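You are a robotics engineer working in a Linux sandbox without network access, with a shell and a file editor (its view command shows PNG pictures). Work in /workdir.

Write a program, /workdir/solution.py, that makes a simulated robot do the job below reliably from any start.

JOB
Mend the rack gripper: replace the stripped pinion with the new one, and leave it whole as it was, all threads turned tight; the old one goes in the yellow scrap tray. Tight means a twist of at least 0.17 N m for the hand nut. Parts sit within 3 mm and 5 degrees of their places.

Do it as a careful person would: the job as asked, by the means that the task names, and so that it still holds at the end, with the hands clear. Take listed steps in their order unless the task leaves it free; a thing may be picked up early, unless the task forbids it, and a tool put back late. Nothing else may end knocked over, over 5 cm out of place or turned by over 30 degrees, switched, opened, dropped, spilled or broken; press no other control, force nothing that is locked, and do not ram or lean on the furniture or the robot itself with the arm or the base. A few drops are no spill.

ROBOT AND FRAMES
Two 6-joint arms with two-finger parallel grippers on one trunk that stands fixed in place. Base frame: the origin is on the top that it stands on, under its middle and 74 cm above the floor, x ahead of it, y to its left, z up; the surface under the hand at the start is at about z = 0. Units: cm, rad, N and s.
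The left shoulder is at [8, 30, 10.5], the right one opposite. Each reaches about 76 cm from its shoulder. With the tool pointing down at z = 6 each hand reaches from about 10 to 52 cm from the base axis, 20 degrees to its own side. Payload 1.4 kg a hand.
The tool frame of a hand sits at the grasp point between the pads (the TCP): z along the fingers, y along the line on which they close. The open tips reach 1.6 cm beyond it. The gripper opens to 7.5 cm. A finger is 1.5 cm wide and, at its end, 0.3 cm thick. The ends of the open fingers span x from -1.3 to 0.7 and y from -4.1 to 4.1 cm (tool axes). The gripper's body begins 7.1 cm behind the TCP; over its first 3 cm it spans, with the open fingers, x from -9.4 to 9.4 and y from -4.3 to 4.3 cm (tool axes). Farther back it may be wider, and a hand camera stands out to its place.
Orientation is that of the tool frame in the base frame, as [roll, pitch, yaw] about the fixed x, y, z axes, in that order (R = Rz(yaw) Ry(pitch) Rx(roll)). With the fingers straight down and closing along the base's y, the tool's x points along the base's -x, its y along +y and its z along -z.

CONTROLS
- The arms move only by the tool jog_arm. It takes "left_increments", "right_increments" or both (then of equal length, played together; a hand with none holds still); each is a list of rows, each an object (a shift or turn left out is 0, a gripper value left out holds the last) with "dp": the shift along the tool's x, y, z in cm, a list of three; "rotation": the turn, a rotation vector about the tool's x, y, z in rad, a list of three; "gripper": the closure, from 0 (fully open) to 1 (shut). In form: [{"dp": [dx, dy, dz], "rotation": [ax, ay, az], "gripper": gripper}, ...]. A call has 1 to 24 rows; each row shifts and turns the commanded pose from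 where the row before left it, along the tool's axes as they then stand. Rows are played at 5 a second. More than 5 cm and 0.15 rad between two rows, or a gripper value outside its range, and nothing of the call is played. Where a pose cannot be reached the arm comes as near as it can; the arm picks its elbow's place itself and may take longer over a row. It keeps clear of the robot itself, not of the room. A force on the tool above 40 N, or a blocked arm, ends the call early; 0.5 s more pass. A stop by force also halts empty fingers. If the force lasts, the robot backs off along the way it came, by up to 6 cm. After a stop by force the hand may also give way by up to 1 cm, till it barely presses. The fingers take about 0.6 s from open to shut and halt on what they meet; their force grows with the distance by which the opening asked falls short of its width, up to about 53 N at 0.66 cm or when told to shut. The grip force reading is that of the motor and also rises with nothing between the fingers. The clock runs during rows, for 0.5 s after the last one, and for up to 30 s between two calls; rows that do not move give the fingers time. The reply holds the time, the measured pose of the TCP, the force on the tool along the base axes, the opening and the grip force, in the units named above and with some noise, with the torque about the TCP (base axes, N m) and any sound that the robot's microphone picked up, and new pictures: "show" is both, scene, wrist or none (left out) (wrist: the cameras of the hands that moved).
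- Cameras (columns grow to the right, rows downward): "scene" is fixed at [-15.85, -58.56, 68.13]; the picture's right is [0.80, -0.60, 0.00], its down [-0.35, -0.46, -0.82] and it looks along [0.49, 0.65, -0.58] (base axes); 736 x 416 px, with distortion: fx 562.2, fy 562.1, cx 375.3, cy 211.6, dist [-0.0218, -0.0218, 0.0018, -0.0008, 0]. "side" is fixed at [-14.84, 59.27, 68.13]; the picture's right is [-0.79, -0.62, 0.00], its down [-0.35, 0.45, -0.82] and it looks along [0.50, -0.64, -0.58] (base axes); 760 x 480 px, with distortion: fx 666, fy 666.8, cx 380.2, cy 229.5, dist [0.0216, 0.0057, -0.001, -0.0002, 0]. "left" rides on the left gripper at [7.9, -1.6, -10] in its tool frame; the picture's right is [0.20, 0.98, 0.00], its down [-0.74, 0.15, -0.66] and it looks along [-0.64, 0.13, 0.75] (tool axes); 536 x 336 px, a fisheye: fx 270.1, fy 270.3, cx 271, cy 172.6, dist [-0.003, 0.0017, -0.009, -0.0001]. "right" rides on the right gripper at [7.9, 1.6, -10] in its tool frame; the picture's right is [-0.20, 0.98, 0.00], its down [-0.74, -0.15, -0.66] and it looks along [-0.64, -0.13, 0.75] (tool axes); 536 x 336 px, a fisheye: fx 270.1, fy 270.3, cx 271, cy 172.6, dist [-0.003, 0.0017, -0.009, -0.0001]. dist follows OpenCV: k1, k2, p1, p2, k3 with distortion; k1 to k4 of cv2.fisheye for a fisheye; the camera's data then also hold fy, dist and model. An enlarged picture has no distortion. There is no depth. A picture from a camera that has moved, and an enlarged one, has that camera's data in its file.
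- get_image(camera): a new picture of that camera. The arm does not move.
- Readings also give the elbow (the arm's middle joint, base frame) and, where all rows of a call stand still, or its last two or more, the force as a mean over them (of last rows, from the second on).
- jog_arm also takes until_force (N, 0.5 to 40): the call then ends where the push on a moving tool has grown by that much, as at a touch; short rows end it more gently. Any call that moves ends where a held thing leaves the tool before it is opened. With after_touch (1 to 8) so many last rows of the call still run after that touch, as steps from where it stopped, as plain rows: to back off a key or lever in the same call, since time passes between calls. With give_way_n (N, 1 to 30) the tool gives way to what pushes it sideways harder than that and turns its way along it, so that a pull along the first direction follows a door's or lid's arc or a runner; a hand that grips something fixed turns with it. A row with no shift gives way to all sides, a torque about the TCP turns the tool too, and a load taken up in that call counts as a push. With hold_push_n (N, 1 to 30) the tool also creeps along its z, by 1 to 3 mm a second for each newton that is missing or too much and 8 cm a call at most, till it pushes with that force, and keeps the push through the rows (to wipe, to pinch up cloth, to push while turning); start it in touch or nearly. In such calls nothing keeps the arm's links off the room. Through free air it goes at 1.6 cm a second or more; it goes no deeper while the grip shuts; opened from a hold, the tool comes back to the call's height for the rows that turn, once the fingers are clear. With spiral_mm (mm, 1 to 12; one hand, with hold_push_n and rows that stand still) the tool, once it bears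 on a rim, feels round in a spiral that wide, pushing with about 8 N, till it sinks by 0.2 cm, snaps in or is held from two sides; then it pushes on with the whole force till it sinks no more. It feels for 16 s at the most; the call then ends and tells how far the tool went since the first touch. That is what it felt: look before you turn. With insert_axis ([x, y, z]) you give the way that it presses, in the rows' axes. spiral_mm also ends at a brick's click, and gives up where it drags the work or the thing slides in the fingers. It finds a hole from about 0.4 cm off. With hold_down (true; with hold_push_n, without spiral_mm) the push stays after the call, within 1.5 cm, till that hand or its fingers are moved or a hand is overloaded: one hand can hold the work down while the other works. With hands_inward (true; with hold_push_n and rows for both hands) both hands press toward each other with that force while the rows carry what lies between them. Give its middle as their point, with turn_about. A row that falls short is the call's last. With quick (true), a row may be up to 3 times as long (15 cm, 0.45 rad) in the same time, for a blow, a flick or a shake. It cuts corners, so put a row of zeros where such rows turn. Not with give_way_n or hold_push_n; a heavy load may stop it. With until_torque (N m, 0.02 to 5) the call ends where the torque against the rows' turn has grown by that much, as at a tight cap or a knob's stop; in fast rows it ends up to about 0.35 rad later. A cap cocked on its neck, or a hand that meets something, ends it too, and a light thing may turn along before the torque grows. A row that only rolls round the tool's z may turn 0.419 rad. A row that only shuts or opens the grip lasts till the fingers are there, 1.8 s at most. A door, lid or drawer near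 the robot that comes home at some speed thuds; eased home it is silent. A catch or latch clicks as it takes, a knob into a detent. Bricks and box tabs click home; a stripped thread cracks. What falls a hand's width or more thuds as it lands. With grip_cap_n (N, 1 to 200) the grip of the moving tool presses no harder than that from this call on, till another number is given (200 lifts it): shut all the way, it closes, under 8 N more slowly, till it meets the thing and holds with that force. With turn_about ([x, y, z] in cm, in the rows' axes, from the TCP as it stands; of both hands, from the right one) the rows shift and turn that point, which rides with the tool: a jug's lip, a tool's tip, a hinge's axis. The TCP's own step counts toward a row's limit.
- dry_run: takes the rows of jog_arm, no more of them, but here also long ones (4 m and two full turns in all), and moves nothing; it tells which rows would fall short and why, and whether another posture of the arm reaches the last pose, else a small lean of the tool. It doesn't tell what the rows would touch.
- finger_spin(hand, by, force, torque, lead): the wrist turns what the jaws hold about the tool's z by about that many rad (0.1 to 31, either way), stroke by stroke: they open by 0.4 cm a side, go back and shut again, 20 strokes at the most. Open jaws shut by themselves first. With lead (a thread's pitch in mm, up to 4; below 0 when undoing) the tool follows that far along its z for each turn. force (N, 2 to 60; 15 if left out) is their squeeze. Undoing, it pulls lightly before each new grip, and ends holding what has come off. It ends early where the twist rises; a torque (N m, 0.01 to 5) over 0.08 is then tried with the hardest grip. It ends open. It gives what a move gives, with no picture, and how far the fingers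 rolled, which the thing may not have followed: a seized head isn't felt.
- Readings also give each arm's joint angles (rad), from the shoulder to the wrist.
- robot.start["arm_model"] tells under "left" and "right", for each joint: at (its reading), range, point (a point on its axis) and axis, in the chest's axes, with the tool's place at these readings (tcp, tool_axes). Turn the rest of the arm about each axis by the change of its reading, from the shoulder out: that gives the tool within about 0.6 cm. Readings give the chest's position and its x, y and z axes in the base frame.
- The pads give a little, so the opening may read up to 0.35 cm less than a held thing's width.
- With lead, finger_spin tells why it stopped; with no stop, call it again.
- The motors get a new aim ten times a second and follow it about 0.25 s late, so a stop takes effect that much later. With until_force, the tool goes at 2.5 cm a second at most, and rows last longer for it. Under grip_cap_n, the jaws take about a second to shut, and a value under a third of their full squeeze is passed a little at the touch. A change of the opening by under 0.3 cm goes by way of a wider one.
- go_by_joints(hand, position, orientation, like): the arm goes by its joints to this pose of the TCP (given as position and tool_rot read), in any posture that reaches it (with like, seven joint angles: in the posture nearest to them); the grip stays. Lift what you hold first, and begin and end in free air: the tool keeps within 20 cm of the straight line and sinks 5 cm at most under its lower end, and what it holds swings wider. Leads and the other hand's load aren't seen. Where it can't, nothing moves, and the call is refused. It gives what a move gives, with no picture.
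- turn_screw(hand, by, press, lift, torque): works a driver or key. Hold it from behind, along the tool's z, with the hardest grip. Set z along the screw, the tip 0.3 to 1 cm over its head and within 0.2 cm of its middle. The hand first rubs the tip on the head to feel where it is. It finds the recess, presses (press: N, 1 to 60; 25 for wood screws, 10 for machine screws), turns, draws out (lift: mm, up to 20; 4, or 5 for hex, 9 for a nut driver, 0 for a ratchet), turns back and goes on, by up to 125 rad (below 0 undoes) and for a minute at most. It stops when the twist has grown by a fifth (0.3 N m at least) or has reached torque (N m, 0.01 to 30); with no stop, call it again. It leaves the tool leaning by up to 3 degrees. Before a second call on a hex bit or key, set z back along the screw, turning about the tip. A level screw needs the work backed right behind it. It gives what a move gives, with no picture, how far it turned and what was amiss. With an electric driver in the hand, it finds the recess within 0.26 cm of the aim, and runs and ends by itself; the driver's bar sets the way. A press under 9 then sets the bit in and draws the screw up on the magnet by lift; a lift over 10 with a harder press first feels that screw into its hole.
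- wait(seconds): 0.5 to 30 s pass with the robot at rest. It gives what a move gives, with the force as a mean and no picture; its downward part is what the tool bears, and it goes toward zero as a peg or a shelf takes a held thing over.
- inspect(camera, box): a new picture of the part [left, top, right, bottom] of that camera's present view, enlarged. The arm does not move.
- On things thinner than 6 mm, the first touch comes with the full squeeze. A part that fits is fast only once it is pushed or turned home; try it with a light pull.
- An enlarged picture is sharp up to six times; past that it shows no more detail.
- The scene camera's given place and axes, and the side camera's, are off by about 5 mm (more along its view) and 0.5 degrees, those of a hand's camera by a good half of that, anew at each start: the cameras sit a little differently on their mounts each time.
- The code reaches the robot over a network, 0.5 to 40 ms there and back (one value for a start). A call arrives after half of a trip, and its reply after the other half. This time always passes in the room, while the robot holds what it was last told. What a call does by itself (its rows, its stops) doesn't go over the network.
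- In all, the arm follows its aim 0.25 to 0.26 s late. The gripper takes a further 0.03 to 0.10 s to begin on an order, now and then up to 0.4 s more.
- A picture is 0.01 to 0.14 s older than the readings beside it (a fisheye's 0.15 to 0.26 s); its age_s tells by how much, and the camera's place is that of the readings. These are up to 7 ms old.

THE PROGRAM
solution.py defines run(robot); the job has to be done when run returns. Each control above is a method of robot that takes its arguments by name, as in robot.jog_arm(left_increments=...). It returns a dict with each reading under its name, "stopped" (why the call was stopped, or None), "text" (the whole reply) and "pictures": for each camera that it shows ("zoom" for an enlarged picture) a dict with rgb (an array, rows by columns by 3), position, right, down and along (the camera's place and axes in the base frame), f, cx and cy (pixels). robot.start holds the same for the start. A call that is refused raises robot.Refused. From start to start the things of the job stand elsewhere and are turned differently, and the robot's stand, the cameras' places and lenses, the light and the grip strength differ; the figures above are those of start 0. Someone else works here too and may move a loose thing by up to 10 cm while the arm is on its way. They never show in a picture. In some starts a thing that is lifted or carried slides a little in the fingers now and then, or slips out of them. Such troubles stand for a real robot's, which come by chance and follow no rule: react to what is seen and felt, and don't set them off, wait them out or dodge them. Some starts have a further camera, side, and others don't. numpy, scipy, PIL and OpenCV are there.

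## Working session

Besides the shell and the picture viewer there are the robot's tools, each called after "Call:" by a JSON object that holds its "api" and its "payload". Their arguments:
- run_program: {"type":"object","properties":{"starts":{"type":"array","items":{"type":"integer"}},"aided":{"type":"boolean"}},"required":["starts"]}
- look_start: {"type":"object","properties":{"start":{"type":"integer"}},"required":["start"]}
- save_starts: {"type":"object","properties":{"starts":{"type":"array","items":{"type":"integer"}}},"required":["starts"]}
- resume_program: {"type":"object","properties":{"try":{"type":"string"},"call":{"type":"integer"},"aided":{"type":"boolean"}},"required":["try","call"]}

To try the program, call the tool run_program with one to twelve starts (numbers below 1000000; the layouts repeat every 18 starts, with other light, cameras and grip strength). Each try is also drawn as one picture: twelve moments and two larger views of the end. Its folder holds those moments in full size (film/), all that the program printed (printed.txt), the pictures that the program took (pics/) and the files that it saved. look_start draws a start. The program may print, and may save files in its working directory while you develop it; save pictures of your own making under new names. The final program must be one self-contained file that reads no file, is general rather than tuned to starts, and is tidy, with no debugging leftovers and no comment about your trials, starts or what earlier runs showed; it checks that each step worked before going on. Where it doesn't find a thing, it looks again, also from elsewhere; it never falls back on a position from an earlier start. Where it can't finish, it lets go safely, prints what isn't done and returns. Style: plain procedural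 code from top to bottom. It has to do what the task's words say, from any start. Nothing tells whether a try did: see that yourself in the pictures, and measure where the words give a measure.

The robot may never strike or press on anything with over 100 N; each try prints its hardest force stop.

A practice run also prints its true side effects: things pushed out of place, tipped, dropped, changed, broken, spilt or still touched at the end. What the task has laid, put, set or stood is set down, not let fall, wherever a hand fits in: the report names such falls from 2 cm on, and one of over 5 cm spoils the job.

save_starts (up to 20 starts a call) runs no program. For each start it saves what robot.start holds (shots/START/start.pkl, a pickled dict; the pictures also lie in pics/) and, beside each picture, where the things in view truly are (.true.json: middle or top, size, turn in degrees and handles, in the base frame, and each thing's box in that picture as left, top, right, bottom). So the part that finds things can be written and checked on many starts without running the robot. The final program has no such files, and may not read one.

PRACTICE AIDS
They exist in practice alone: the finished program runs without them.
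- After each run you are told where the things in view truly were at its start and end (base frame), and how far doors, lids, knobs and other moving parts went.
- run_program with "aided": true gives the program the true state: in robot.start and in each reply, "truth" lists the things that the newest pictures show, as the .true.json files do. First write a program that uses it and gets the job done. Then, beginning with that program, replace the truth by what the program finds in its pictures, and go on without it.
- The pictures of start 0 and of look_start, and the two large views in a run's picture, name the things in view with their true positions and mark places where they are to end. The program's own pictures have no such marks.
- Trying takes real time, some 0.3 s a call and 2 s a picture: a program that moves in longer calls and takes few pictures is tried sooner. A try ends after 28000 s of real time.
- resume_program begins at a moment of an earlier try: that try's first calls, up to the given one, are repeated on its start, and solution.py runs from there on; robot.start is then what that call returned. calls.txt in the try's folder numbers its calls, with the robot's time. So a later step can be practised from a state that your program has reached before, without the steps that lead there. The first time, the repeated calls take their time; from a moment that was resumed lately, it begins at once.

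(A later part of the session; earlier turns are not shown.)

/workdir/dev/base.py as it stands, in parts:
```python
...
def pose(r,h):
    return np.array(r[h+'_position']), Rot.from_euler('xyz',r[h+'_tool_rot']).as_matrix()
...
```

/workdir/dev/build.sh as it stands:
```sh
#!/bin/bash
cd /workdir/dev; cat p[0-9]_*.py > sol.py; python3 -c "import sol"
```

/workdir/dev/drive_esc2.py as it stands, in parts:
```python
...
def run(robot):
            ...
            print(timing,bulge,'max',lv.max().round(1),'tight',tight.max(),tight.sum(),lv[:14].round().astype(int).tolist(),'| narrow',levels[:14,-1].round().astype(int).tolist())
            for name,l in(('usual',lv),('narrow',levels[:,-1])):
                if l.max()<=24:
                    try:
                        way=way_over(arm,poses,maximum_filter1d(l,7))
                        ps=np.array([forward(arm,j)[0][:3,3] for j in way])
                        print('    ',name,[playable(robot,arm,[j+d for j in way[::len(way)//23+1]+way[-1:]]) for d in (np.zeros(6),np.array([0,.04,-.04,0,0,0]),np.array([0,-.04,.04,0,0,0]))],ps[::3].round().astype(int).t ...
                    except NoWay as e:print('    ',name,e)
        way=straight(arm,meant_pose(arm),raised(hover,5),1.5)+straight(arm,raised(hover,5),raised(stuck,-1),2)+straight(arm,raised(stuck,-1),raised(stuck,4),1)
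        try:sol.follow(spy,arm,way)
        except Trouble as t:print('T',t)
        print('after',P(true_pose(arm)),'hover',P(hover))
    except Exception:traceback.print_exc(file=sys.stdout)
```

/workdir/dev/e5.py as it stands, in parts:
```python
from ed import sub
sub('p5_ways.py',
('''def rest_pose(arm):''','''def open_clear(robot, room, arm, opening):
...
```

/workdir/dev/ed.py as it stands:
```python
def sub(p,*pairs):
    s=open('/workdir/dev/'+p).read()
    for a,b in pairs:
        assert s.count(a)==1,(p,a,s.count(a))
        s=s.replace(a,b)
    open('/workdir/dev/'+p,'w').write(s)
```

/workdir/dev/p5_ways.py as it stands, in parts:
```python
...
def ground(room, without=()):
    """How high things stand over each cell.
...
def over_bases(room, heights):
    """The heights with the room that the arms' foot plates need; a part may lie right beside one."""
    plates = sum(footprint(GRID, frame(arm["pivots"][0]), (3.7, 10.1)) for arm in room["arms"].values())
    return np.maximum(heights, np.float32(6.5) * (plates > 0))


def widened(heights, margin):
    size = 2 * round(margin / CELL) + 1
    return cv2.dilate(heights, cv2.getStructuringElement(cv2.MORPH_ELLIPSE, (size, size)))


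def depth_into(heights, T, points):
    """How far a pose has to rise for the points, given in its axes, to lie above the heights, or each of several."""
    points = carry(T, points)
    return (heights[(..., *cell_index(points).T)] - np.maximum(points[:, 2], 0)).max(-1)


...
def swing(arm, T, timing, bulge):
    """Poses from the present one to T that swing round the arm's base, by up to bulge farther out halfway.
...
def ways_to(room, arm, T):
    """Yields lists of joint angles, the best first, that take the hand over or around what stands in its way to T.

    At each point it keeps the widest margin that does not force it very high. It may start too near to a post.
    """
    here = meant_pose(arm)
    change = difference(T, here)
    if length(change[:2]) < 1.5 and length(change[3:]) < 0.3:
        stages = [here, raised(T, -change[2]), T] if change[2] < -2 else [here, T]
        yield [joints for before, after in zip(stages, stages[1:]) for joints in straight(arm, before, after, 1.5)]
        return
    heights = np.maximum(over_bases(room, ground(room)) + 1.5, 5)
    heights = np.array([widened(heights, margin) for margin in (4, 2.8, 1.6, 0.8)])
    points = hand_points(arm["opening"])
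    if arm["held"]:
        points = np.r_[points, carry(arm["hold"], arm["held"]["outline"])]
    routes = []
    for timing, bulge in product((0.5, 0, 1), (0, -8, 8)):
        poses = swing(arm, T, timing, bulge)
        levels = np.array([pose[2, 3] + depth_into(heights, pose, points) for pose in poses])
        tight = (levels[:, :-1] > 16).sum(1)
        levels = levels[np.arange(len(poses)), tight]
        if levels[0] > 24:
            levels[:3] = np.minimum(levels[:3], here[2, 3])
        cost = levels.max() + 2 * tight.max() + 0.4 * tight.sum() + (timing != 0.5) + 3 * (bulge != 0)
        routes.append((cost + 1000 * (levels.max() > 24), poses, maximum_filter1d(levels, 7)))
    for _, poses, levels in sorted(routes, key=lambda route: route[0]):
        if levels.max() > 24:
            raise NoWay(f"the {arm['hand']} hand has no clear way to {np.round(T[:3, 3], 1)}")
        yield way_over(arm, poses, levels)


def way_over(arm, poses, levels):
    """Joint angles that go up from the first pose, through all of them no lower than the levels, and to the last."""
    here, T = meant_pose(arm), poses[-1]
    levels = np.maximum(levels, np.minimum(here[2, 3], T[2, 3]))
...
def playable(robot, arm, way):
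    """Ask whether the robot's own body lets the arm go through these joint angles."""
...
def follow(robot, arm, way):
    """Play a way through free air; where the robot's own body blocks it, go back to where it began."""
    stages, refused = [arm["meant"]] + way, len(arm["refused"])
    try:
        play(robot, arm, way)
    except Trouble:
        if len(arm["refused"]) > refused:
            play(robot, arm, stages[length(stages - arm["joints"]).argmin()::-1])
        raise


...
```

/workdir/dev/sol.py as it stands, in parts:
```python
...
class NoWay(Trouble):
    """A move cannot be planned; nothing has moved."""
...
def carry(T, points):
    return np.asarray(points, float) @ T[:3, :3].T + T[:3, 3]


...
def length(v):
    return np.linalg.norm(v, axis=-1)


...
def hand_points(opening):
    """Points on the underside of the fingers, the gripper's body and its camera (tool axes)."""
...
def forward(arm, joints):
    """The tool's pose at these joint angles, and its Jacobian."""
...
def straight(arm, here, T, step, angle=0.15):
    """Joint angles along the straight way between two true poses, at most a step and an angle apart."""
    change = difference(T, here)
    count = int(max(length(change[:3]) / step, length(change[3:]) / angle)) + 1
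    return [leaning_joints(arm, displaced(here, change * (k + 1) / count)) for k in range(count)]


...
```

Call:
{"api": "resume_program", "payload": {"try": "047_start147", "call": 211}}

```text
start 147: the program ran to its end; ended at 398 s after 18 calls; force stops 0; side effects: grp pinion is still touched; picture: runs/050_start147/film.png
truly, at the start (base frame, cm): finger rack middle [24.7, 1.8, 7.0], turned -90.0 degrees; finger rack middle [23.3, -1.8, 7.0], turned 90.0 degrees; new pinion middle [0.7, 19.0, 1.2], turned 170.0 degrees; gear cover middle [24.0, 0.0, 5.6], turned -90.0 degrees; hand nut middle [20.7, 0.0, 6.6], turned -90.0 degrees; hand nut middle [27.3, 0.0, 6.6], turned -90.0 degrees; stripped pinion middle [24.0, 0.0, 5.3], turned -90.0 degrees; yellow scrap tray top [18.4, -20.3, 0.4], turned -79.0 degrees; scrap tray middle [18.4, -20.3, 1.5], turned -79.0 degrees; leaflet middle [46.1, -11.8, 13.3], turned -90.0 degrees; steel parts dish middle [58.0, 50.0, 2.1], turned -90.0 degrees; gripper housing middle [24.0, 0.0, 3.6], turned -90.0 degrees; parts bin middle [57.0, -52.0, 6.3], turned -94.0 degrees
truly, at the end (base frame, cm): finger rack middle [24.7, 1.8, 7.0], turned -90.0 degrees; finger rack middle [23.3, -1.8, 7.0], turned 90.0 degrees; new pinion middle [6.5, 13.1, 7.7], turned 124.0 degrees; gear cover middle [25.9, 16.5, 0.4], turned -90.0 degrees; hand nut middle [14.6, 0.3, 0.7], turned -27.0 degrees; hand nut middle [14.8, 5.6, 0.7], turned -46.0 degrees; stripped pinion middle [18.7, -20.8, 1.6], turned -16.0 degrees; yellow scrap tray top [18.4, -20.3, 0.4], turned -79.0 degrees; scrap tray middle [18.4, -20.3, 1.5], turned -79.0 degrees; gripper housing middle [24.0, 0.0, 3.6], turned -90.0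 degrees; leaflet middle [46.1, -11.8, 13.3], turned -90.0 degrees; parts bin middle [57.0, -52.0, 6.3], turned -94.0 degrees
l short: row 1 (row 1: the arm would meet the robot's body; short by 1.9 cm and 0.0 rad; no clear posture reaches the last pose from here; it does with the tool turned by [0.017, -0.262, 0.0] rad about the base axes)
at [-2.06 15.98  4.52] y-129.8 t165.2
target [23.69 -0.1  12.8 ] y179.0 t180.0
0.5 0 max 38.5 tight 3 94 [8, 8, 8, 37, 37, 37, 37, 37, 37, 37, 37, 37, 37, 37] | narrow [8, 8, 8, 37, 37, 37, 37, 37, 37, 37, 37, 37, 37, 37]
0.5 -8 max 37.1 tight 3 114 [8, 8, 8, 8, 37, 37, 37, 37, 37, 37, 37, 37, 37, 37] | narrow [8, 8, 8, 8, 37, 37, 37, 37, 37, 37, 37, 37, 37, 37]
0.5 -14 max 37.1 tight 3 131 [8, 8, 8, 8, 8, 37, 37, 37, 37, 37, 37, 37, 37, 37] | narrow [8, 8, 8, 8, 8, 37, 37, 37, 37, 37, 37, 37, 37, 37]
0.5 8 max 44.6 tight 3 109 [8, 8, 37, 37, 37, 37, 37, 38, 39, 39, 40, 40, 41, 42] | narrow [8, 8, 37, 37, 37, 37, 37, 38, 39, 39, 40, 40, 41, 42]
0 0 max 35.6 tight 3 94 [8, 8, 8, 8, 8, 8, 8, 8, 8, 8, 8, 8, 8, 8] | narrow [8, 8, 8, 8, 8, 8, 8, 8, 8, 8, 8, 8, 8, 8]
0 -8 max 14.3 tight 3 49 [8, 8, 8, 8, 8, 8, 8, 8, 8, 8, 8, 8, 8, 8] | narrow [8, 8, 8, 8, 8, 8, 8, 8, 8, 8, 8, 8, 8, 8]
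     usual [True, False, True] [[-2, 16, 6], [-2, 15, 8], [-1, 12, 8], [1, 12, 9], [4, 11, 9], [6, 11, 9]]
     narrow [True, False, True] [[-2, 16, 6], [-2, 15, 8], [-1, 12, 8], [1, 12, 8], [4, 11, 8], [6, 11, 8]]
0 -14 max 14.3 tight 3 46 [8, 8, 8, 8, 8, 8, 8, 8, 8, 8, 8, 8, 8, 8] | narrow [8, 8, 8, 8, 8, 8, 8, 8, 8, 8, 8, 8, 8, 8]
     usual [True, False, True] [[-2, 16, 6], [-2, 15, 8], [-1, 13, 8], [1, 12, 8], [3, 11, 9], [5, 11, 9]]
     narrow [True, False, True] [[-2, 16, 6], [-2, 15, 8], [-1, 13, 8], [1, 12, 8], [3, 11, 8], [5, 11, 8]]
0 8 max 44.6 tight 3 105 [8, 8, 8, 37, 37, 37, 37, 37, 38, 38, 39, 39, 40, 45] | narrow [8, 8, 8, 37, 37, 37, 37, 37, 38, 38, 39, 39, 40, 45]
1 0 max 38.5 tight 3 94 [8, 8, 8, 37, 37, 37, 37, 37, 37, 38, 37, 37, 37, 37] | narrow [8, 8, 8, 37, 37, 37, 37, 37, 37, 38, 37, 37, 37, 37]
1 -8 max 37.1 tight 3 116 [8, 8, 8, 37, 37, 37, 37, 37, 37, 37, 37, 37, 37, 37] | narrow [8, 8, 8, 37, 37, 37, 37, 37, 37, 37, 37, 37, 37, 37]
1 -14 max 37.1 tight 3 117 [8, 8, 8, 8, 37, 37, 37, 37, 37, 37, 37, 37, 37, 37] | narrow [8, 8, 8, 8, 37, 37, 37, 37, 37, 37, 37, 37, 37, 37]
1 8 max 44.6 tight 3 85 [8, 8, 37, 37, 37, 37, 38, 38, 39, 39, 40, 41, 41, 42] | narrow [8, 8, 37, 37, 37, 37, 38, 38, 39, 39, 40, 41, 41, 42]
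T the left arm did not get there: out of reach
after [ 3.9  11.32  9.64] y-174.6 t164.5 hover [-2.1  16.19  4.44] y-129.4 t165.1
```

```bash
cd /workdir/dev; python - <<'E'
from ed import sub
sub('p5_ways.py',
('''stages[length(stages - arm["joints"]).argmin()::-1])''','''stages[max(length(stages - arm["joints"]).argmin() - 2, 0)::-1])'''),
('''    heights = np.maximum(over_bases(room, ground(room)) + 1.5, 5)
    heights = np.array([widened(heights, margin) for margin in (4, 2.8, 1.6, 0.8)])
    points = hand_points(arm["opening"])
    if arm["held"]:
        points = np.r_[points, carry(arm["hold"], arm["held"]["outline"])]
    routes = []
    for timing, bulge in product((0.5, 0, 1), (0, -8, 8)):
        poses = swing(arm, T, timing, bulge)
        levels = np.array([pose[2, 3] + depth_into(heights, pose, points) for pose in poses])
        tight = (levels[:, :-1] > 16).sum(1)
        levels = levels[np.arange(len(poses)), tight]
        if levels[0] > 24:
            levels[:3] = np.minimum(levels[:3], here[2, 3])
        cost = levels.max() + 2 * tight.max() + 0.4 * tight.sum() + (timing != 0.5) + 3 * (bulge != 0)
        routes.append((cost + 1000 * (levels.max() > 24), poses, maximum_filter1d(levels, 7)))
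    for _, poses, levels in sorted(routes, key=lambda route: route[0]):
        if levels.max() > 24:
            raise NoWay(f"the {arm['hand']} hand has no clear way to {np.round(T[:3, 3], 1)}")
        yield way_over(arm, poses, levels)
''','''    points = hand_points(arm["opening"])
    if arm["held"]:
        points = np.r_[points, carry(arm["hold"], arm["held"]["outline"])]
    for floor, margins in ((5, (4, 2.8, 1.6, 0.8)), (3, (1.6, 0.8))):
        heights = np.maximum(over_bases(room, ground(room)) + 1.5, floor)
        heights = np.array([widened(heights, margin) for margin in margins])
        routes = []
        for timing, bulge in product((0.5, 0, 1), (0, -8, 8)):
            poses = swing(arm, T, timing, bulge)
            levels = np.array([pose[2, 3] + depth_into(heights, pose, points) for pose in poses])
            tight = (levels[:, :-1] > 16).sum(1)
            levels = levels[np.arange(len(poses)), tight]
            if levels[0] > 24:
                levels[:3] = np.minimum(levels[:3], here[2, 3])
            cost = levels.max() + 2 * tight.max() + 0.4 * tight.sum() + (timing != 0.5) + 3 * (bulge != 0)
            if levels.max() <= 24:
                routes.append((cost, poses, maximum_filter1d(levels, 7)))
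        if not routes:
            raise NoWay(f"the {arm['hand']} hand has no clear way to {np.round(T[:3, 3], 1)}")
        for _, poses, levels in sorted(routes, key=lambda route: route[0]):
            yield way_over(arm, poses, levels)
'''),
('''    At each point it keeps the widest margin that does not force it very high. It may start too near to a post.
''','''    At each point they keep the widest margin that does not force them very high; lower and narrower ones come last.
    They may start too near to a post.
'''))
E
cd ..; bash dev/build.sh; grep -n "def take(" -A32 dev/p8_handling.py
python - <<'E'
s=open('/workdir/dev/drive_esc2.py').read()
a=s.index("        heights = np.maximum(over_bases"); b=s.index("        way=straight(arm,meant_pose")
s=s[:a]+'''        keep=arm['offsets'].copy()
        for d in (np.zeros(6),np.array([0,.04,-.04,0,0,0]),np.array([0,.08,-.08,0,0,0]),np.array([0,.04,0,0,0,0]),np.array([0,-.04,0,0,0,0]),np.array([0,0,.04,0,0,0]),np.array([0,0,-.04,0,0,0]),np.array([0,0,0,.06,0,0]),np.array([0,0,0,-.06,0,0])):
            out=[]
            for way in ways_to(room,arm,T):
                ps=np.array([forward(arm,j+d)[0][:3,3] for j in way])
                out.append((playable(robot,arm,[j+d for j in way[::len(way)//23+1]+way[-1:]]),ps[np.abs(ps[:,0]-4).argmin()].round(1).tolist()))
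            print(d,out)
'''+s[b:]
open('/workdir/dev/drive_esc2.py','w').write(s)
E
cp dev/drive_esc2.py solution.py
```

```text
190:def take(robot, room, part, wanted, anyhow=False):
191-    """Get the part into the wanted arm's hand, squarely or anyhow; if need be, by way of the table or the other arm."""
192-    arms = sorted(room["arms"].values(), key=lambda arm: arm is not wanted)
193-    for _ in range(8):
194-        if part["lost"]:
195-            find_part(robot, room, part)
196-        kinds = [(-3, True)] if part["seated"] else [(0.4, True), (0.4, False), (0, False), (-3, False)]
197-        ways = sorted(product(kinds, arms), key=lambda way: refusals(way[1], part["pose"], [12, 12, 30, 9, 9, 9]) > 1)
198-        able = ((arm, *kind) for kind, arm in ways
199-                if grasp_for(robot, room, arm, part, part["pose"], *kind) is not None)
200-        arm, need, square = next(able, (None, 0, False))
201-        if arm is None:
202-            part["lost"] = True
203-            raise Trouble(f"neither hand can get at the {part['name']}")
204-        pick_up(robot, room, arm, part, need, square)
205-        if arm["held"]:
206-            if arm is wanted and (anyhow or held_square(arm)):
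207-                return
208-            set_down(robot, room, arm, free_spot(robot, room, part, [arm, wanted]))
209-    raise Trouble(f"the {part['name']} cannot be picked up")
210-
211-
212-def press_home(robot, arm, tool, entries):
213-    """Lower the held part to the tool pose, pausing where it has entered by a little; tells whether it got there."""
214-    for height in entries:
215-        glide(robot, arm, raised(tool, height - 0.55), 0.25)
216-        if held_up(arm) > 0.35:
217-            return False
218-    glide(robot, arm, raised(tool, -0.3), 0.3)
219-    return true_pose(arm)[2, 3] < tool[2, 3] + 0.25
220-
221-
222-def seat(robot, room, arm, place, entries):
```

Call:
{"api": "resume_program", "payload": {"try": "047_start147", "call": 211}}

```text
start 147: the program ran to its end; ended at 403 s after 24 calls; force stops 0; side effects: grp pinion is still touched; picture: runs/051_start147/film.png
truly, at the start (base frame, cm): finger rack middle [24.7, 1.8, 7.0], turned -90.0 degrees; finger rack middle [23.3, -1.8, 7.0], turned 90.0 degrees; new pinion middle [0.7, 19.0, 1.2], turned 170.0 degrees; gear cover middle [24.0, 0.0, 5.6], turned -90.0 degrees; hand nut middle [20.7, 0.0, 6.6], turned -90.0 degrees; hand nut middle [27.3, 0.0, 6.6], turned -90.0 degrees; stripped pinion middle [24.0, 0.0, 5.3], turned -90.0 degrees; yellow scrap tray top [18.4, -20.3, 0.4], turned -79.0 degrees; scrap tray middle [18.4, -20.3, 1.5], turned -79.0 degrees; leaflet middle [46.1, -11.8, 13.3], turned -90.0 degrees; steel parts dish middle [58.0, 50.0, 2.1], turned -90.0 degrees; gripper housing middle [24.0, 0.0, 3.6], turned -90.0 degrees; parts bin middle [57.0, -52.0, 6.3], turned -94.0 degrees
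truly, at the end (base frame, cm): finger rack middle [24.7, 1.8, 7.0], turned -90.0 degrees; finger rack middle [23.3, -1.8, 7.0], turned 90.0 degrees; new pinion middle [0.5, 18.2, 3.0], turned 169.0 degrees; gear cover middle [25.9, 16.5, 0.4], turned -90.0 degrees; hand nut middle [14.6, 0.3, 0.7], turned -27.0 degrees; hand nut middle [14.8, 5.6, 0.7], turned -46.0 degrees; stripped pinion middle [18.7, -20.8, 1.6], turned -16.0 degrees; yellow scrap tray top [18.4, -20.3, 0.4], turned -79.0 degrees; scrap tray middle [18.4, -20.3, 1.5], turned -79.0 degrees; leaflet middle [46.1, -11.8, 13.3], turned -90.0 degrees; gripper housing middle [24.0, 0.0, 3.6], turned -90.0 degrees; parts bin middle [57.0, -52.0, 6.3], turned -94.0 degrees
left hand would fall short: row 1 (row 1: the arm would meet the robot's body; short by 1.9 cm and 0.0 rad; no clear posture reaches the last pose from here; it does with the tool turned by [0.017, -0.262, 0.0] rad about the base axes)
at [-2.04 16.04  4.52] y-129.7 t165.1
target [23.69 -0.1  12.8 ] y179.0 t180.0
[0. 0. 0. 0. 0. 0.] [(True, [3.8, 11.1, 8.6]), (True, [3.8, 11.1, 6.2])]
[ 0.    0.04 -0.04  0.    0.    0.  ] [(False, [4.2, 10.1, 8.9]), (True, [4.2, 10.1, 6.5])]
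[ 0.    0.08 -0.08  0.    0.    0.  ] [(False, [3.8, 9.2, 9.2]), (False, [3.8, 9.2, 6.7])]
[0.   0.04 0.   0.   0.   0.  ] [(True, [3.9, 11.2, 8.0]), (True, [3.9, 11.3, 5.6])]
[ 0.   -0.04  0.    0.    0.    0.  ] [(True, [3.8, 11.0, 9.2]), (True, [3.8, 11.0, 6.8])]
[0.   0.   0.04 0.   0.   0.  ] [(True, [4.3, 12.1, 7.7]), (True, [3.6, 12.3, 5.4])]
[ 0.    0.   -0.04  0.    0.    0.  ] [(True, [4.2, 10.1, 9.6]), (True, [4.1, 10.0, 7.2])]
[0.   0.   0.   0.06 0.   0.  ] [(True, [3.7, 12.4, 8.9]), (True, [3.7, 12.4, 6.5])]
[ 0.    0.    0.   -0.06  0.    0.  ] [(True, [4.0, 9.8, 8.6]), (True, [4.0, 9.8, 6.2])]
T the left arm did not get there: out of reach
after [-2.07 16.25  4.83] y-129.7 t165.7 hover [-2.1  16.19  4.44] y-129.4 t165.1
```

```bash
cd /workdir; bash dev/build.sh; cp dev/sol.py solution.py; mkdir -p dev/old/v31; cp dev/p*.py dev/sol.py dev/old/v31/; python -c "import ast;s=open('solution.py').read();ast.parse(s);print(max(map(len,s.splitlines())))"; python -m pyflakes solution.py 2>&1 | head; python -c "import solution; print('ok')"; head -12 solution.py
```

```text
120
python3.13: No module named pyflakes
ok
"""Replace the stripped pinion of the rack gripper.

Lengths are in cm. A pose is a 4 x 4 matrix in the base frame. The housing's origin is on the table under its pin,
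with x along the studs; a loose part's origin is the middle of its foot.
"""
from contextlib import suppress
from itertools import chain, islice, product

import cv2
import numpy as np
from scipy.ndimage import gaussian_filter1d, maximum_filter1d
from scipy.optimize import least_squares
```

Call:
{"api": "run_program", "payload": {"starts": [148,149,150,151,152,153,154,155,156,157,165]}}

```text
start 148: the program ran to its end; ended at 798 s after 373 calls; force stops 0; side effects: none; picture: runs/052_start148/film.png
truly, at the start (base frame, cm): finger rack middle [29.7, 6.8, 7.0], turned -90.0 degrees; finger rack middle [28.3, 3.2, 7.0], turned 90.0 degrees; new pinion middle [33.2, 19.6, 1.2], turned -124.0 degrees; gear cover middle [29.0, 5.0, 5.6], turned -90.0 degrees; hand nut middle [25.7, 5.0, 6.6], turned -90.0 degrees; hand nut middle [32.3, 5.0, 6.6], turned -90.0 degrees; stripped pinion middle [29.0, 5.0, 5.3], turned -90.0 degrees; yellow scrap tray top [21.6, -21.1, 0.4], turned -100.0 degrees; scrap tray middle [21.6, -21.1, 1.5], turned -100.0 degrees; gripper housing middle [29.0, 5.0, 3.6], turned -90.0 degrees; parts bin middle [62.0, -47.0, 6.3], turned -94.0 degrees; leaflet middle [55.9, -0.2, 13.3], turned -96.0 degrees; steel parts dish middle [63.0, 55.0, 2.1], turned -90.0 degrees
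truly, at the end (base frame, cm): finger rack middle [29.7, 6.8, 7.0], turned -90.0 degrees; finger rack middle [28.3, 3.2, 7.0], turned 90.0 degrees; new pinion middle [29.0, 5.0, 5.3], turned -167.0 degrees; gear cover middle [29.1, 5.1, 5.6], turned -90.0 degrees; hand nut middle [25.7, 5.0, 6.6], turned -100.0 degrees; hand nut middle [32.3, 5.0, 6.6], turned 95.0 degrees; stripped pinion middle [22.0, -21.5, 1.6], turned -90.0 degrees; yellow scrap tray top [21.6, -21.1, 0.4], turned -100.0 degrees; scrap tray middle [21.6, -21.1, 1.5], turned -100.0 degrees; gripper housing middle [29.0, 5.0, 3.6], turned -90.0 degrees; parts bin middle [62.0, -47.0, 6.3], turned -94.0 degrees; leaflet middle [55.9, -0.2, 13.3], turned -96.0 degrees
Done.

start 149: the program ran to its end; ended at 697 s after 325 calls; force stops 0; side effects: none; picture: runs/052_start149/film.png
truly, at the start (base frame, cm): finger rack middle [24.7, -3.2, 7.0], turned -90.0 degrees; finger rack middle [23.3, -6.8, 7.0], turned 90.0 degrees; new pinion middle [14.3, 14.0, 1.2], turned 67.0 degrees; gear cover middle [24.0, -5.0, 5.6], turned -90.0 degrees; hand nut middle [20.7, -5.0, 6.6], turned -90.0 degrees; hand nut middle [27.3, -5.0, 6.6], turned -90.0 degrees; stripped pinion middle [24.0, -5.0, 5.3], turned -90.0 degrees; yellow scrap tray top [23.6, -35.0, 0.4], turned -120.0 degrees; scrap tray middle [23.6, -35.0, 1.5], turned -120.0 degrees; steel parts dish middle [58.0, 45.0, 2.1], turned -90.0 degrees; leaflet middle [57.2, -5.3, 13.3], turned -92.0 degrees; gripper housing middle [24.0, -5.0, 3.6], turned -90.0 degrees; parts bin middle [57.0, -57.0, 6.3], turned -94.0 degrees
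truly, at the end (base frame, cm): finger rack middle [24.7, -3.2, 7.0], turned -90.0 degrees; finger rack middle [23.4, -6.9, 7.0], turned 90.0 degrees; new pinion middle [24.1, -5.0, 5.3], turned 40.0 degrees; gear cover middle [24.1, -5.1, 5.6], turned -90.0 degrees; hand nut middle [20.7, -5.0, 6.6], turned 84.0 degrees; hand nut middle [27.3, -5.0, 6.6], turned 58.0 degrees; stripped pinion middle [24.0, -35.4, 1.6], turned -90.0 degrees; yellow scrap tray top [23.6, -35.0, 0.4], turned -120.0 degrees; scrap tray middle [23.6, -35.0, 1.5], turned -120.0 degrees; gripper housing middle [24.0, -5.0, 3.6], turned -90.0 degrees; steel parts dish middle [58.0, 45.0, 2.1], turned -90.0 degrees; leaflet middle [57.2, -5.3, 13.3], turned -92.0 degrees; parts bin middle [57.0, -57.0, 6.3], turned -94.0 degrees
Done.

start 150: the program ran to its end; ended at 720 s after 334 calls; force stops 0; side effects: none; picture: runs/052_start150/film.png
truly, at the start (base frame, cm): finger rack middle [29.7, 16.8, 7.0], turned -90.0 degrees; finger rack middle [28.3, 13.2, 7.0], turned 90.0 degrees; new pinion middle [26.7, 33.3, 1.2], turned 23.0 degrees; gear cover middle [29.0, 15.0, 5.6], turned -90.0 degrees; hand nut middle [25.7, 15.0, 6.6], turned -90.0 degrees; hand nut middle [32.3, 15.0, 6.6], turned -90.0 degrees; stripped pinion middle [29.0, 15.0, 5.3], turned -90.0 degrees; yellow scrap tray top [16.8, -7.8, 0.4], turned -120.0 degrees; gripper housing middle [29.0, 15.0, 3.6], turned -90.0 degrees; parts bin middle [62.0, -37.0, 6.3], turned -94.0 degrees; leaflet middle [60.2, 6.6, 13.3], turned -87.0 degrees; scrap tray middle [16.8, -7.8, 1.5], turned -120.0 degrees; steel parts dish middle [63.0, 65.0, 2.1], turned -90.0 degrees
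truly, at the end (base frame, cm): finger rack middle [29.7, 16.8, 7.0], turned -90.0 degrees; finger rack middle [28.3, 13.3, 7.0], turned 90.0 degrees; new pinion middle [29.0, 15.0, 5.3], turned 37.0 degrees; gear cover middle [29.1, 15.1, 5.6], turned -90.0 degrees; hand nut middle [25.7, 15.0, 6.6], turned 74.0 degrees; hand nut middle [32.3, 15.0, 6.6], turned -157.0 degrees; stripped pinion middle [16.9, -8.3, 1.6], turned -90.0 degrees; yellow scrap tray top [16.8, -7.8, 0.4], turned -120.0 degrees; gripper housing middle [29.0, 15.0, 3.6], turned -90.0 degrees; scrap tray middle [16.8, -7.8, 1.5], turned -120.0 degrees; parts bin middle [62.0, -37.0, 6.3], turned -94.0 degrees; leaflet middle [60.2, 6.6, 13.3], turned -87.0 degrees
Done.

start 151: the program ran to its end; ended at 749 s after 347 calls; force stops 0; side effects: none; picture: runs/052_start151/film.png
truly, at the start (base frame, cm): finger rack middle [29.7, 6.8, 7.0], turned -90.0 degrees; finger rack middle [28.3, 3.2, 7.0], turned 90.0 degrees; new pinion middle [29.7, 20.4, 1.2], turned -108.0 degrees; gear cover middle [29.0, 5.0, 5.6], turned -90.0 degrees; hand nut middle [25.7, 5.0, 6.6], turned -90.0 degrees; hand nut middle [32.3, 5.0, 6.6], turned -90.0 degrees; stripped pinion middle [29.0, 5.0, 5.3], turned -90.0 degrees; yellow scrap tray top [31.3, -25.7, 0.4], turned -109.0 degrees; leaflet middle [48.1, 12.3, 13.3], turned -90.0 degrees; scrap tray middle [31.3, -25.7, 1.5], turned -109.0 degrees; gripper housing middle [29.0, 5.0, 3.6], turned -90.0 degrees; parts bin middle [62.0, -47.0, 6.3], turned -94.0 degrees; steel parts dish middle [63.0, 55.0, 2.1], turned -90.0 degrees
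truly, at the end (base frame, cm): finger rack middle [29.8, 6.9, 7.0], turned -90.0 degrees; finger rack middle [28.3, 3.2, 7.0], turned 90.0 degrees; new pinion middle [29.0, 5.0, 5.3], turned -64.0 degrees; gear cover middle [29.1, 5.0, 5.6], turned -90.0 degrees; hand nut middle [25.8, 5.0, 6.6], turned 56.0 degrees; hand nut middle [32.4, 5.0, 6.6], turned -157.0 degrees; stripped pinion middle [31.8, -26.0, 1.6], turned -90.0 degrees; yellow scrap tray top [31.3, -25.7, 0.4], turned -109.0 degrees; scrap tray middle [31.3, -25.7, 1.5], turned -109.0 degrees; gripper housing middle [29.1, 5.0, 3.6], turned -90.0 degrees; leaflet middle [48.1, 12.3, 13.3], turned -90.0 degrees; parts bin middle [62.0, -47.0, 6.3], turned -94.0 degrees
Done.

start 152: the program ran to its end; ended at 717 s after 331 calls; force stops 0; side effects: none; picture: runs/052_start152/film.png
truly, at the start (base frame, cm): finger rack middle [29.7, 6.8, 7.0], turned -90.0 degrees; finger rack middle [28.3, 3.2, 7.0], turned 90.0 degrees; new pinion middle [29.6, 24.4, 1.2], turned -21.0 degrees; gear cover middle [29.0, 5.0, 5.6], turned -90.0 degrees; hand nut middle [25.7, 5.0, 6.6], turned -90.0 degrees; hand nut middle [32.3, 5.0, 6.6], turned -90.0 degrees; stripped pinion middle [29.0, 5.0, 5.3], turned -90.0 degrees; yellow scrap tray top [27.7, -24.8, 0.4], turned -82.0 degrees; scrap tray middle [27.7, -24.8, 1.5], turned -82.0 degrees; gripper housing middle [29.0, 5.0, 3.6], turned -90.0 degrees; leaflet middle [54.1, -3.9, 13.3], turned -85.0 degrees; parts bin middle [62.0, -47.0, 6.3], turned -94.0 degrees; steel parts dish middle [63.0, 55.0, 2.1], turned -90.0 degrees
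truly, at the end (base frame, cm): finger rack middle [29.7, 6.8, 7.0], turned -90.0 degrees; finger rack middle [28.3, 3.2, 7.0], turned 90.0 degrees; new pinion middle [29.0, 5.0, 5.3], turned 12.0 degrees; gear cover middle [29.1, 5.0, 5.6], turned -90.0 degrees; hand nut middle [25.7, 5.0, 6.6], turned -76.0 degrees; hand nut middle [32.3, 5.0, 6.6], turned -140.0 degrees; stripped pinion middle [28.1, -25.2, 1.6], turned -91.0 degrees; yellow scrap tray top [27.7, -24.8, 0.4], turned -82.0 degrees; scrap tray middle [27.7, -24.8, 1.5], turned -82.0 degrees; gripper housing middle [29.0, 5.0, 3.6], turned -90.0 degrees; leaflet middle [54.1, -3.9, 13.3], turned -85.0 degrees; parts bin middle [62.0, -47.0, 6.3], turned -94.0 degrees
Done.

start 153: the program ran to its end; ended at 682 s after 318 calls; force stops 0; side effects: none; picture: runs/052_start153/film.png
truly, at the start (base frame, cm): finger rack middle [29.7, -13.2, 7.0], turned -90.0 degrees; finger rack middle [28.3, -16.8, 7.0], turned 90.0 degrees; new pinion middle [17.3, 0.5, 1.2], turned 137.0 degrees; gear cover middle [29.0, -15.0, 5.6], turned -90.0 degrees; hand nut middle [25.7, -15.0, 6.6], turned -90.0 degrees; hand nut middle [32.3, -15.0, 6.6], turned -90.0 degrees; stripped pinion middle [29.0, -15.0, 5.3], turned -90.0 degrees; yellow scrap tray top [17.5, -39.6, 0.4], turned -103.0 degrees; leaflet middle [55.5, -16.8, 13.3], turned -84.0 degrees; gripper housing middle [29.0, -15.0, 3.6], turned -90.0 degrees; steel parts dish middle [63.0, 35.0, 2.1], turned -90.0 degrees; scrap tray middle [17.5, -39.6, 1.5], turned -103.0 degrees; parts bin middle [62.0, -67.0, 6.3], turned -94.0 degrees
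truly, at the end (base frame, cm): finger rack middle [29.7, -13.1, 7.0], turned -90.0 degrees; finger rack middle [28.4, -16.9, 7.0], turned 90.0 degrees; new pinion middle [29.1, -15.0, 5.3], turned 93.0 degrees; gear cover middle [29.1, -15.1, 5.6], turned -90.0 degrees; hand nut middle [25.7, -15.0, 6.6], turned -70.0 degrees; hand nut middle [32.3, -15.0, 6.6], turned 89.0 degrees; stripped pinion middle [17.8, -39.8, 1.6], turned -86.0 degrees; yellow scrap tray top [17.5, -39.6, 0.4], turned -103.0 degrees; scrap tray middle [17.5, -39.6, 1.5], turned -103.0 degrees; gripper housing middle [29.0, -15.0, 3.6], turned -90.0 degrees; leaflet middle [55.5, -16.8, 13.3], turned -84.0 degrees; steel parts dish middle [63.0, 35.0, 2.1], turned -90.0 degrees
Done.

start 154: the program ran to its end; ended at 789 s after 380 calls; force stops 0; side effects: none; picture: runs/052_start154/film.png
truly, at the start (base frame, cm): finger rack middle [29.7, 6.8, 7.0], turned -90.0 degrees; finger rack middle [28.3, 3.2, 7.0], turned 90.0 degrees; new pinion middle [30.2, 21.1, 1.2], turned 64.0 degrees; gear cover middle [29.0, 5.0, 5.6], turned -90.0 degrees; hand nut middle [25.7, 5.0, 6.6], turned -90.0 degrees; hand nut middle [32.3, 5.0, 6.6], turned -90.0 degrees; stripped pinion middle [29.0, 5.0, 5.3], turned -90.0 degrees; yellow scrap tray top [21.6, -21.4, 0.4], turned -82.0 degrees; scrap tray middle [21.6, -21.4, 1.5], turned -82.0 degrees; leaflet middle [50.8, 6.1, 13.3], turned -97.0 degrees; gripper housing middle [29.0, 5.0, 3.6], turned -90.0 degrees; parts bin middle [62.0, -47.0, 6.3], turned -94.0 degrees; steel parts dish middle [63.0, 55.0, 2.1], turned -90.0 degrees
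truly, at the end (base frame, cm): finger rack middle [29.7, 6.9, 7.0], turned -90.0 degrees; finger rack middle [28.3, 3.3, 7.0], turned 90.0 degrees; new pinion middle [29.0, 5.1, 5.3], turned 92.0 degrees; gear cover middle [29.0, 5.1, 5.6], turned -90.0 degrees; hand nut middle [25.7, 5.1, 6.6], turned -99.0 degrees; hand nut middle [32.3, 5.0, 6.6], turned -128.0 degrees; stripped pinion middle [22.0, -21.0, 1.6], turned -93.0 degrees; yellow scrap tray top [21.6, -21.4, 0.4], turned -82.0 degrees; scrap tray middle [21.6, -21.4, 1.5], turned -82.0 degrees; gripper housing middle [29.0, 5.0, 3.6], turned -90.0 degrees; leaflet middle [50.8, 6.1, 13.3], turned -97.0 degrees; parts bin middle [62.0, -47.0, 6.3], turned -94.0 degrees
Done.

start 155: the program ran to its end; ended at 705 s after 319 calls; force stops 0; side effects: none; picture: runs/052_start155/film.png
truly, at the start (base frame, cm): finger rack middle [29.7, 11.8, 7.0], turned -90.0 degrees; finger rack middle [28.3, 8.2, 7.0], turned 90.0 degrees; new pinion middle [28.7, -4.9, 1.2], turned -47.0 degrees; gear cover middle [29.0, 10.0, 5.6], turned -90.0 degrees; hand nut middle [25.7, 10.0, 6.6], turned -90.0 degrees; hand nut middle [32.3, 10.0, 6.6], turned -90.0 degrees; stripped pinion middle [29.0, 10.0, 5.3], turned -90.0 degrees; yellow scrap tray top [32.1, -17.1, 0.4], turned -56.0 degrees; leaflet middle [51.1, 23.1, 13.3], turned -97.0 degrees; scrap tray middle [32.1, -17.1, 1.5], turned -56.0 degrees; gripper housing middle [29.0, 10.0, 3.6], turned -90.0 degrees; parts bin middle [62.0, -42.0, 6.3], turned -94.0 degrees; steel parts dish middle [63.0, 60.0, 2.1], turned -90.0 degrees
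truly, at the end (base frame, cm): finger rack middle [29.7, 11.8, 7.0], turned -90.0 degrees; finger rack middle [28.3, 8.3, 7.0], turned 90.0 degrees; new pinion middle [29.0, 10.1, 5.3], turned 13.0 degrees; gear cover middle [29.1, 10.1, 5.6], turned -90.0 degrees; hand nut middle [25.7, 10.0, 6.6], turned -67.0 degrees; hand nut middle [32.3, 10.0, 6.6], turned -77.0 degrees; stripped pinion middle [32.1, -16.8, 1.6], turned -140.0 degrees; yellow scrap tray top [32.2, -17.1, 0.4], turned -56.0 degrees; scrap tray middle [32.2, -17.1, 1.5], turned -56.0 degrees; gripper housing middle [29.0, 10.0, 3.6], turned -90.0 degrees; leaflet middle [51.1, 23.1, 13.3], turned -97.0 degrees; parts bin middle [62.0, -42.0, 6.3], turned -94.0 degrees
Done.

start 156: the program ran to its end; ended at 807 s after 383 calls; force stops 0; side effects: none; picture: runs/052_start156/film.png
truly, at the start (base frame, cm): finger rack middle [29.7, 6.8, 7.0], turned -90.0 degrees; finger rack middle [28.3, 3.2, 7.0], turned 90.0 degrees; new pinion middle [39.1, 16.2, 1.2], turned 125.0 degrees; gear cover middle [29.0, 5.0, 5.6], turned -90.0 degrees; hand nut middle [25.7, 5.0, 6.6], turned -90.0 degrees; hand nut middle [32.3, 5.0, 6.6], turned -90.0 degrees; stripped pinion middle [29.0, 5.0, 5.3], turned -90.0 degrees; yellow scrap tray top [26.2, -14.4, 0.4], turned -65.0 degrees; scrap tray middle [26.2, -14.4, 1.5], turned -65.0 degrees; leaflet middle [57.4, 13.3, 13.3], turned -79.0 degrees; gripper housing middle [29.0, 5.0, 3.6], turned -90.0 degrees; parts bin middle [62.0, -47.0, 6.3], turned -94.0 degrees; steel parts dish middle [63.0, 55.0, 2.1], turned -90.0 degrees
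truly, at the end (base frame, cm): finger rack middle [29.7, 6.9, 7.0], turned -90.0 degrees; finger rack middle [28.3, 3.2, 7.0], turned 90.0 degrees; new pinion middle [29.0, 5.0, 5.3], turned 170.0 degrees; gear cover middle [29.1, 5.1, 5.6], turned -90.0 degrees; hand nut middle [25.7, 5.0, 6.6], turned 69.0 degrees; hand nut middle [32.3, 5.0, 6.6], turned -133.0 degrees; stripped pinion middle [26.3, -13.9, 1.6], turned -92.0 degrees; yellow scrap tray top [26.2, -14.4, 0.4], turned -65.0 degrees; scrap tray middle [26.2, -14.4, 1.5], turned -65.0 degrees; gripper housing middle [29.0, 5.0, 3.6], turned -90.0 degrees; leaflet middle [57.4, 13.3, 13.3], turned -79.0 degrees; parts bin middle [62.0, -47.0, 6.3], turned -94.0 degrees
Done.

start 157: the program ran to its end; ended at 781 s after 367 calls; force stops 0; side effects: none; picture: runs/052_start157/film.png
truly, at the start (base frame, cm): finger rack middle [29.7, 6.8, 7.0], turned -90.0 degrees; finger rack middle [28.3, 3.2, 7.0], turned 90.0 degrees; new pinion middle [29.1, 23.7, 1.2], turned -11.0 degrees; gear cover middle [29.0, 5.0, 5.6], turned -90.0 degrees; hand nut middle [25.7, 5.0, 6.6], turned -90.0 degrees; hand nut middle [32.3, 5.0, 6.6], turned -90.0 degrees; stripped pinion middle [29.0, 5.0, 5.3], turned -90.0 degrees; yellow scrap tray top [18.9, -17.3, 0.4], turned -75.0 degrees; scrap tray middle [18.9, -17.3, 1.5], turned -75.0 degrees; gripper housing middle [29.0, 5.0, 3.6], turned -90.0 degrees; parts bin middle [62.0, -47.0, 6.3], turned -94.0 degrees; leaflet middle [62.6, -2.1, 13.3], turned -88.0 degrees; steel parts dish middle [63.0, 55.0, 2.1], turned -90.0 degrees
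truly, at the end (base frame, cm): finger rack middle [29.7, 6.8, 7.0], turned -90.0 degrees; finger rack middle [28.3, 3.2, 7.0], turned 90.0 degrees; new pinion middle [29.0, 5.0, 5.3], turned 38.0 degrees; gear cover middle [29.0, 5.1, 5.6], turned -90.0 degrees; hand nut middle [25.7, 5.0, 6.6], turned 124.0 degrees; hand nut middle [32.3, 5.0, 6.6], turned -152.0 degrees; stripped pinion middle [19.9, -17.7, 1.6], turned -92.0 degrees; yellow scrap tray top [18.9, -17.3, 0.4], turned -75.0 degrees; scrap tray middle [18.9, -17.3, 1.5], turned -75.0 degrees; gripper housing middle [29.0, 5.0, 3.6], turned -90.0 degrees; parts bin middle [62.0, -47.0, 6.3], turned -94.0 degrees
Done.

start 165: the program ran to its end; ended at 765 s after 361 calls; force stops 0; side effects: none; picture: runs/052_start165/film.png
truly, at the start (base frame, cm): finger rack middle [24.7, 1.8, 7.0], turned -90.0 degrees; finger rack middle [23.3, -1.8, 7.0], turned 90.0 degrees; new pinion middle [0.7, 19.0, 1.2], turned 170.0 degrees; gear cover middle [24.0, 0.0, 5.6], turned -90.0 degrees; hand nut middle [20.7, 0.0, 6.6], turned -90.0 degrees; hand nut middle [27.3, 0.0, 6.6], turned -90.0 degrees; stripped pinion middle [24.0, 0.0, 5.3], turned -90.0 degrees; yellow scrap tray top [18.4, -20.3, 0.4], turned -79.0 degrees; scrap tray middle [18.4, -20.3, 1.5], turned -79.0 degrees; leaflet middle [46.1, -11.8, 13.3], turned -90.0 degrees; steel parts dish middle [58.0, 50.0, 2.1], turned -90.0 degrees; gripper housing middle [24.0, 0.0, 3.6], turned -90.0 degrees; parts bin middle [57.0, -52.0, 6.3], turned -94.0 degrees
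truly, at the end (base frame, cm): finger rack middle [24.8, 2.0, 7.0], turned -90.0 degrees; finger rack middle [23.3, -1.8, 7.0], turned 90.0 degrees; new pinion middle [24.1, 0.1, 5.3], turned 173.0 degrees; gear cover middle [24.1, 0.1, 5.6], turned -90.0 degrees; hand nut middle [20.8, 0.0, 6.6], turned -57.0 degrees; hand nut middle [27.4, 0.0, 6.6], turned -73.0 degrees; stripped pinion middle [19.0, -20.9, 1.6], turned -92.0 degrees; yellow scrap tray top [18.3, -20.3, 0.4], turned -79.0 degrees; scrap tray middle [18.3, -20.3, 1.5], turned -79.0 degrees; leaflet middle [46.1, -11.8, 13.3], turned -90.0 degrees; gripper housing middle [24.1, 0.0, 3.6], turned -90.0 degrees; steel parts dish middle [58.0, 50.0, 2.1], turned -90.0 degrees; parts bin middle [57.0, -52.0, 6.3], turned -94.0 degrees
Done.
```

```bash
cd /workdir; cmp solution.py dev/old/v31/sol.py && echo same; for d in runs/052_*; do echo "$d: $(cat $d/printed.txt | tr '\n' '|')"; done; ls runs/052_start148; grep -n "until_torque\|finger_spin" runs/052_start148/calls.txt | tail -12 | cut -c1-260; grep -n "def screw_on" -B40 -A45 solution.py | sed -n 1,110p
```

```text
same
runs/052_start148: Done.|
runs/052_start149: Done.|
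runs/052_start150: Done.|
runs/052_start151: Done.|
runs/052_start152: Done.|
runs/052_start153: Done.|
runs/052_start154: Done.|
runs/052_start155: Done.|
runs/052_start156: Done.|
runs/052_start157: Done.|
runs/052_start165: Done.|
calls.txt
film
film.png
pics
printed.txt
solution.py
1686-    return ends
1687-
1688-
1689-def unscrew(robot, room, arm, nut):
1690-    """Turn a nut off its stud; ends holding it above the stud. Near the top it is pulled before it is turned on."""
1691-    first, last = get_to_nut(robot, room, arm, nut)
1692-    top = DECK + 0.8 + THREAD_LENGTH
1693-    slack = 0.05 if nut["pose"][2, 3] < DECK + 0.85 else 0.25
1694-    nut["squeezed"] = nut["width"] - 0.7
1695-    for strokes in range(int(60 / (last - first))):
1696-        if strokes or nut["pose"][2, 3] < top - slack:
1697-            turn_back(robot, arm, nut, first)
1698-            nut["pose"] = raised(nut["pose"], min(THREAD_LEAD * (last - first), top - nut["pose"][2, 3]))
1699-            stroke(robot, arm, nut_grasp(nut), last, nut["squeezed"])
1700-        else:
1701-            set_opening(robot, arm, nut["squeezed"])
1702-        if arm["opening"] < nut["width"] - 0.3:
1703-            raise Trouble(f"the fingers have no proper hold of the {nut['name']}")
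1704-        if nut["pose"][2, 3] >= top - slack:
1705-            hold = inverse(true_pose(arm)) @ upright([*true_pose(arm)[:2, 3], nut["pose"][2, 3]])
1706-            if comes_off(robot, arm):
1707-                arm.update(held=nut, hold=hold)
1708-                nut["seated"] = False
1709-                return shift_up(robot, arm, 0.5)
1710-    raise Trouble(f"the {nut['name']} does not come off")
1711-
1712-
1713-def tighten(robot, arm, nut, first):
1714-    """Turn on in small steps; tells whether the twist on the nut has risen well above what counts as tight."""
1715-    if hand_yaw(arm) < first + 0.8:
1716-        turn_back(robot, arm, nut, first + 1.2)
1717-        set_opening(robot, arm, 0)
1718-    twists, tight = [0], False
1719-    while len(twists) < 10 and not tight:
1720-        twists.append(stroke(robot, arm, nut_grasp(nut), hand_yaw(arm) - 0.08)[arm["hand"] + "_moment"][2])
1721-        tight = twists[-1] > 0.33 or min(twists[-2:]) > 0.28
1722-    play(robot, arm, [0.7 * arm["joints"] + 0.3 * arm["meant"]])
1723-    return tight
1724-
1725-
1726:def screw_on(robot, arm, nut):
1727-    """Turn a nut down its stud till it is tight; the fingers are around it."""
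1728-    first, last = stroke_ends(arm, nut_grasp(nut) + [0, 0, 1.5])
1729-    for _ in range(int(70 / (last - first))):
1730-        begin = hand_yaw(arm)
1731-        reply = stroke(robot, arm, nut_grasp(nut) - [0, 0, 0.1], first, nut["width"] - 0.7, until_torque=0.15)
1732-        if arm["opening"] < nut["width"] - 0.3:
1733-            raise Trouble(f"the fingers have no proper hold of the {nut['name']}")
1734-        nut["pose"] = raised(nut["pose"], max(THREAD_LEAD * (hand_yaw(arm) - begin), DECK + 0.8 - nut["pose"][2, 3]))
1735-        if reply["stopped"] and tighten(robot, arm, nut, first):
1736-            return
1737-        turn_back(robot, arm, nut, last)
1738-    raise Trouble(f"the {nut['name']} does not get tight")
1739-
1740-
1741-# ---------------------------------------------------------------- the job
1742-
1743-def new_room(start):
1744-    """What is known of the room; until the housing is seen, it is supposed to stand between the arms."""
1745-    arms = {hand: new_arm(start, hand) for hand in ("left", "right")}
1746-    H = frame(sum(rest_pose(arm)[:3, 3] for arm in arms.values()) * [0.5, 0.5, 0])
1747-    parts = [dict(new_part(name, colour, (x, 0, z)), pose=H @ frame([x, 0, z])) for name, colour, x, z in (
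1748-        ("near nut", "blue", -STUD_X, DECK + 0.8), ("far nut", "blue", STUD_X, DECK + 0.8),
1749-        ("cover", "tinted", 0, DECK), ("stripped pinion", "brown", 0, FLOOR), ("new pinion", "white", 0, FLOOR))]
1750-    parts[-1]["lost"] = True
1751-    return {"arms": arms, "housing": H, "housing lost": True, "racks": [0.0, 0.0], "tray": None, "parts": parts,
1752-            "cameras": {name: dict(picture, pose=camera_pose(picture), green=table_colour(picture))
1753-                        for name, picture in start["pictures"].items()},
1754-            "bare": np.zeros(GRID.shape[:2], bool)}
1755-
1756-
1757-def worker(room):
1758-    return min(room["arms"].values(), key=lambda arm: polar(arm, room["housing"][:3, 3])[0] - 2 * arm["calibrated"])
1759-
1760-
1761-def look_at_racks(robot, room, arm):
1762-    make_ready(robot, room, arm)
1763-    travel(robot, room, arm, over_housing(room, arm))
1764-    open_clear(robot, room, arm, 7.5)
1765-    measure_racks(room, take_bearings(robot, room, arm, 1.5))
1766-
1767-
1768-def survey(robot, room):
1769-    """Calibrate the hand that will work on the housing, and note where the racks stand."""
1770-    arm = worker(room)
1771-    look_at_racks(robot, room, arm)
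```

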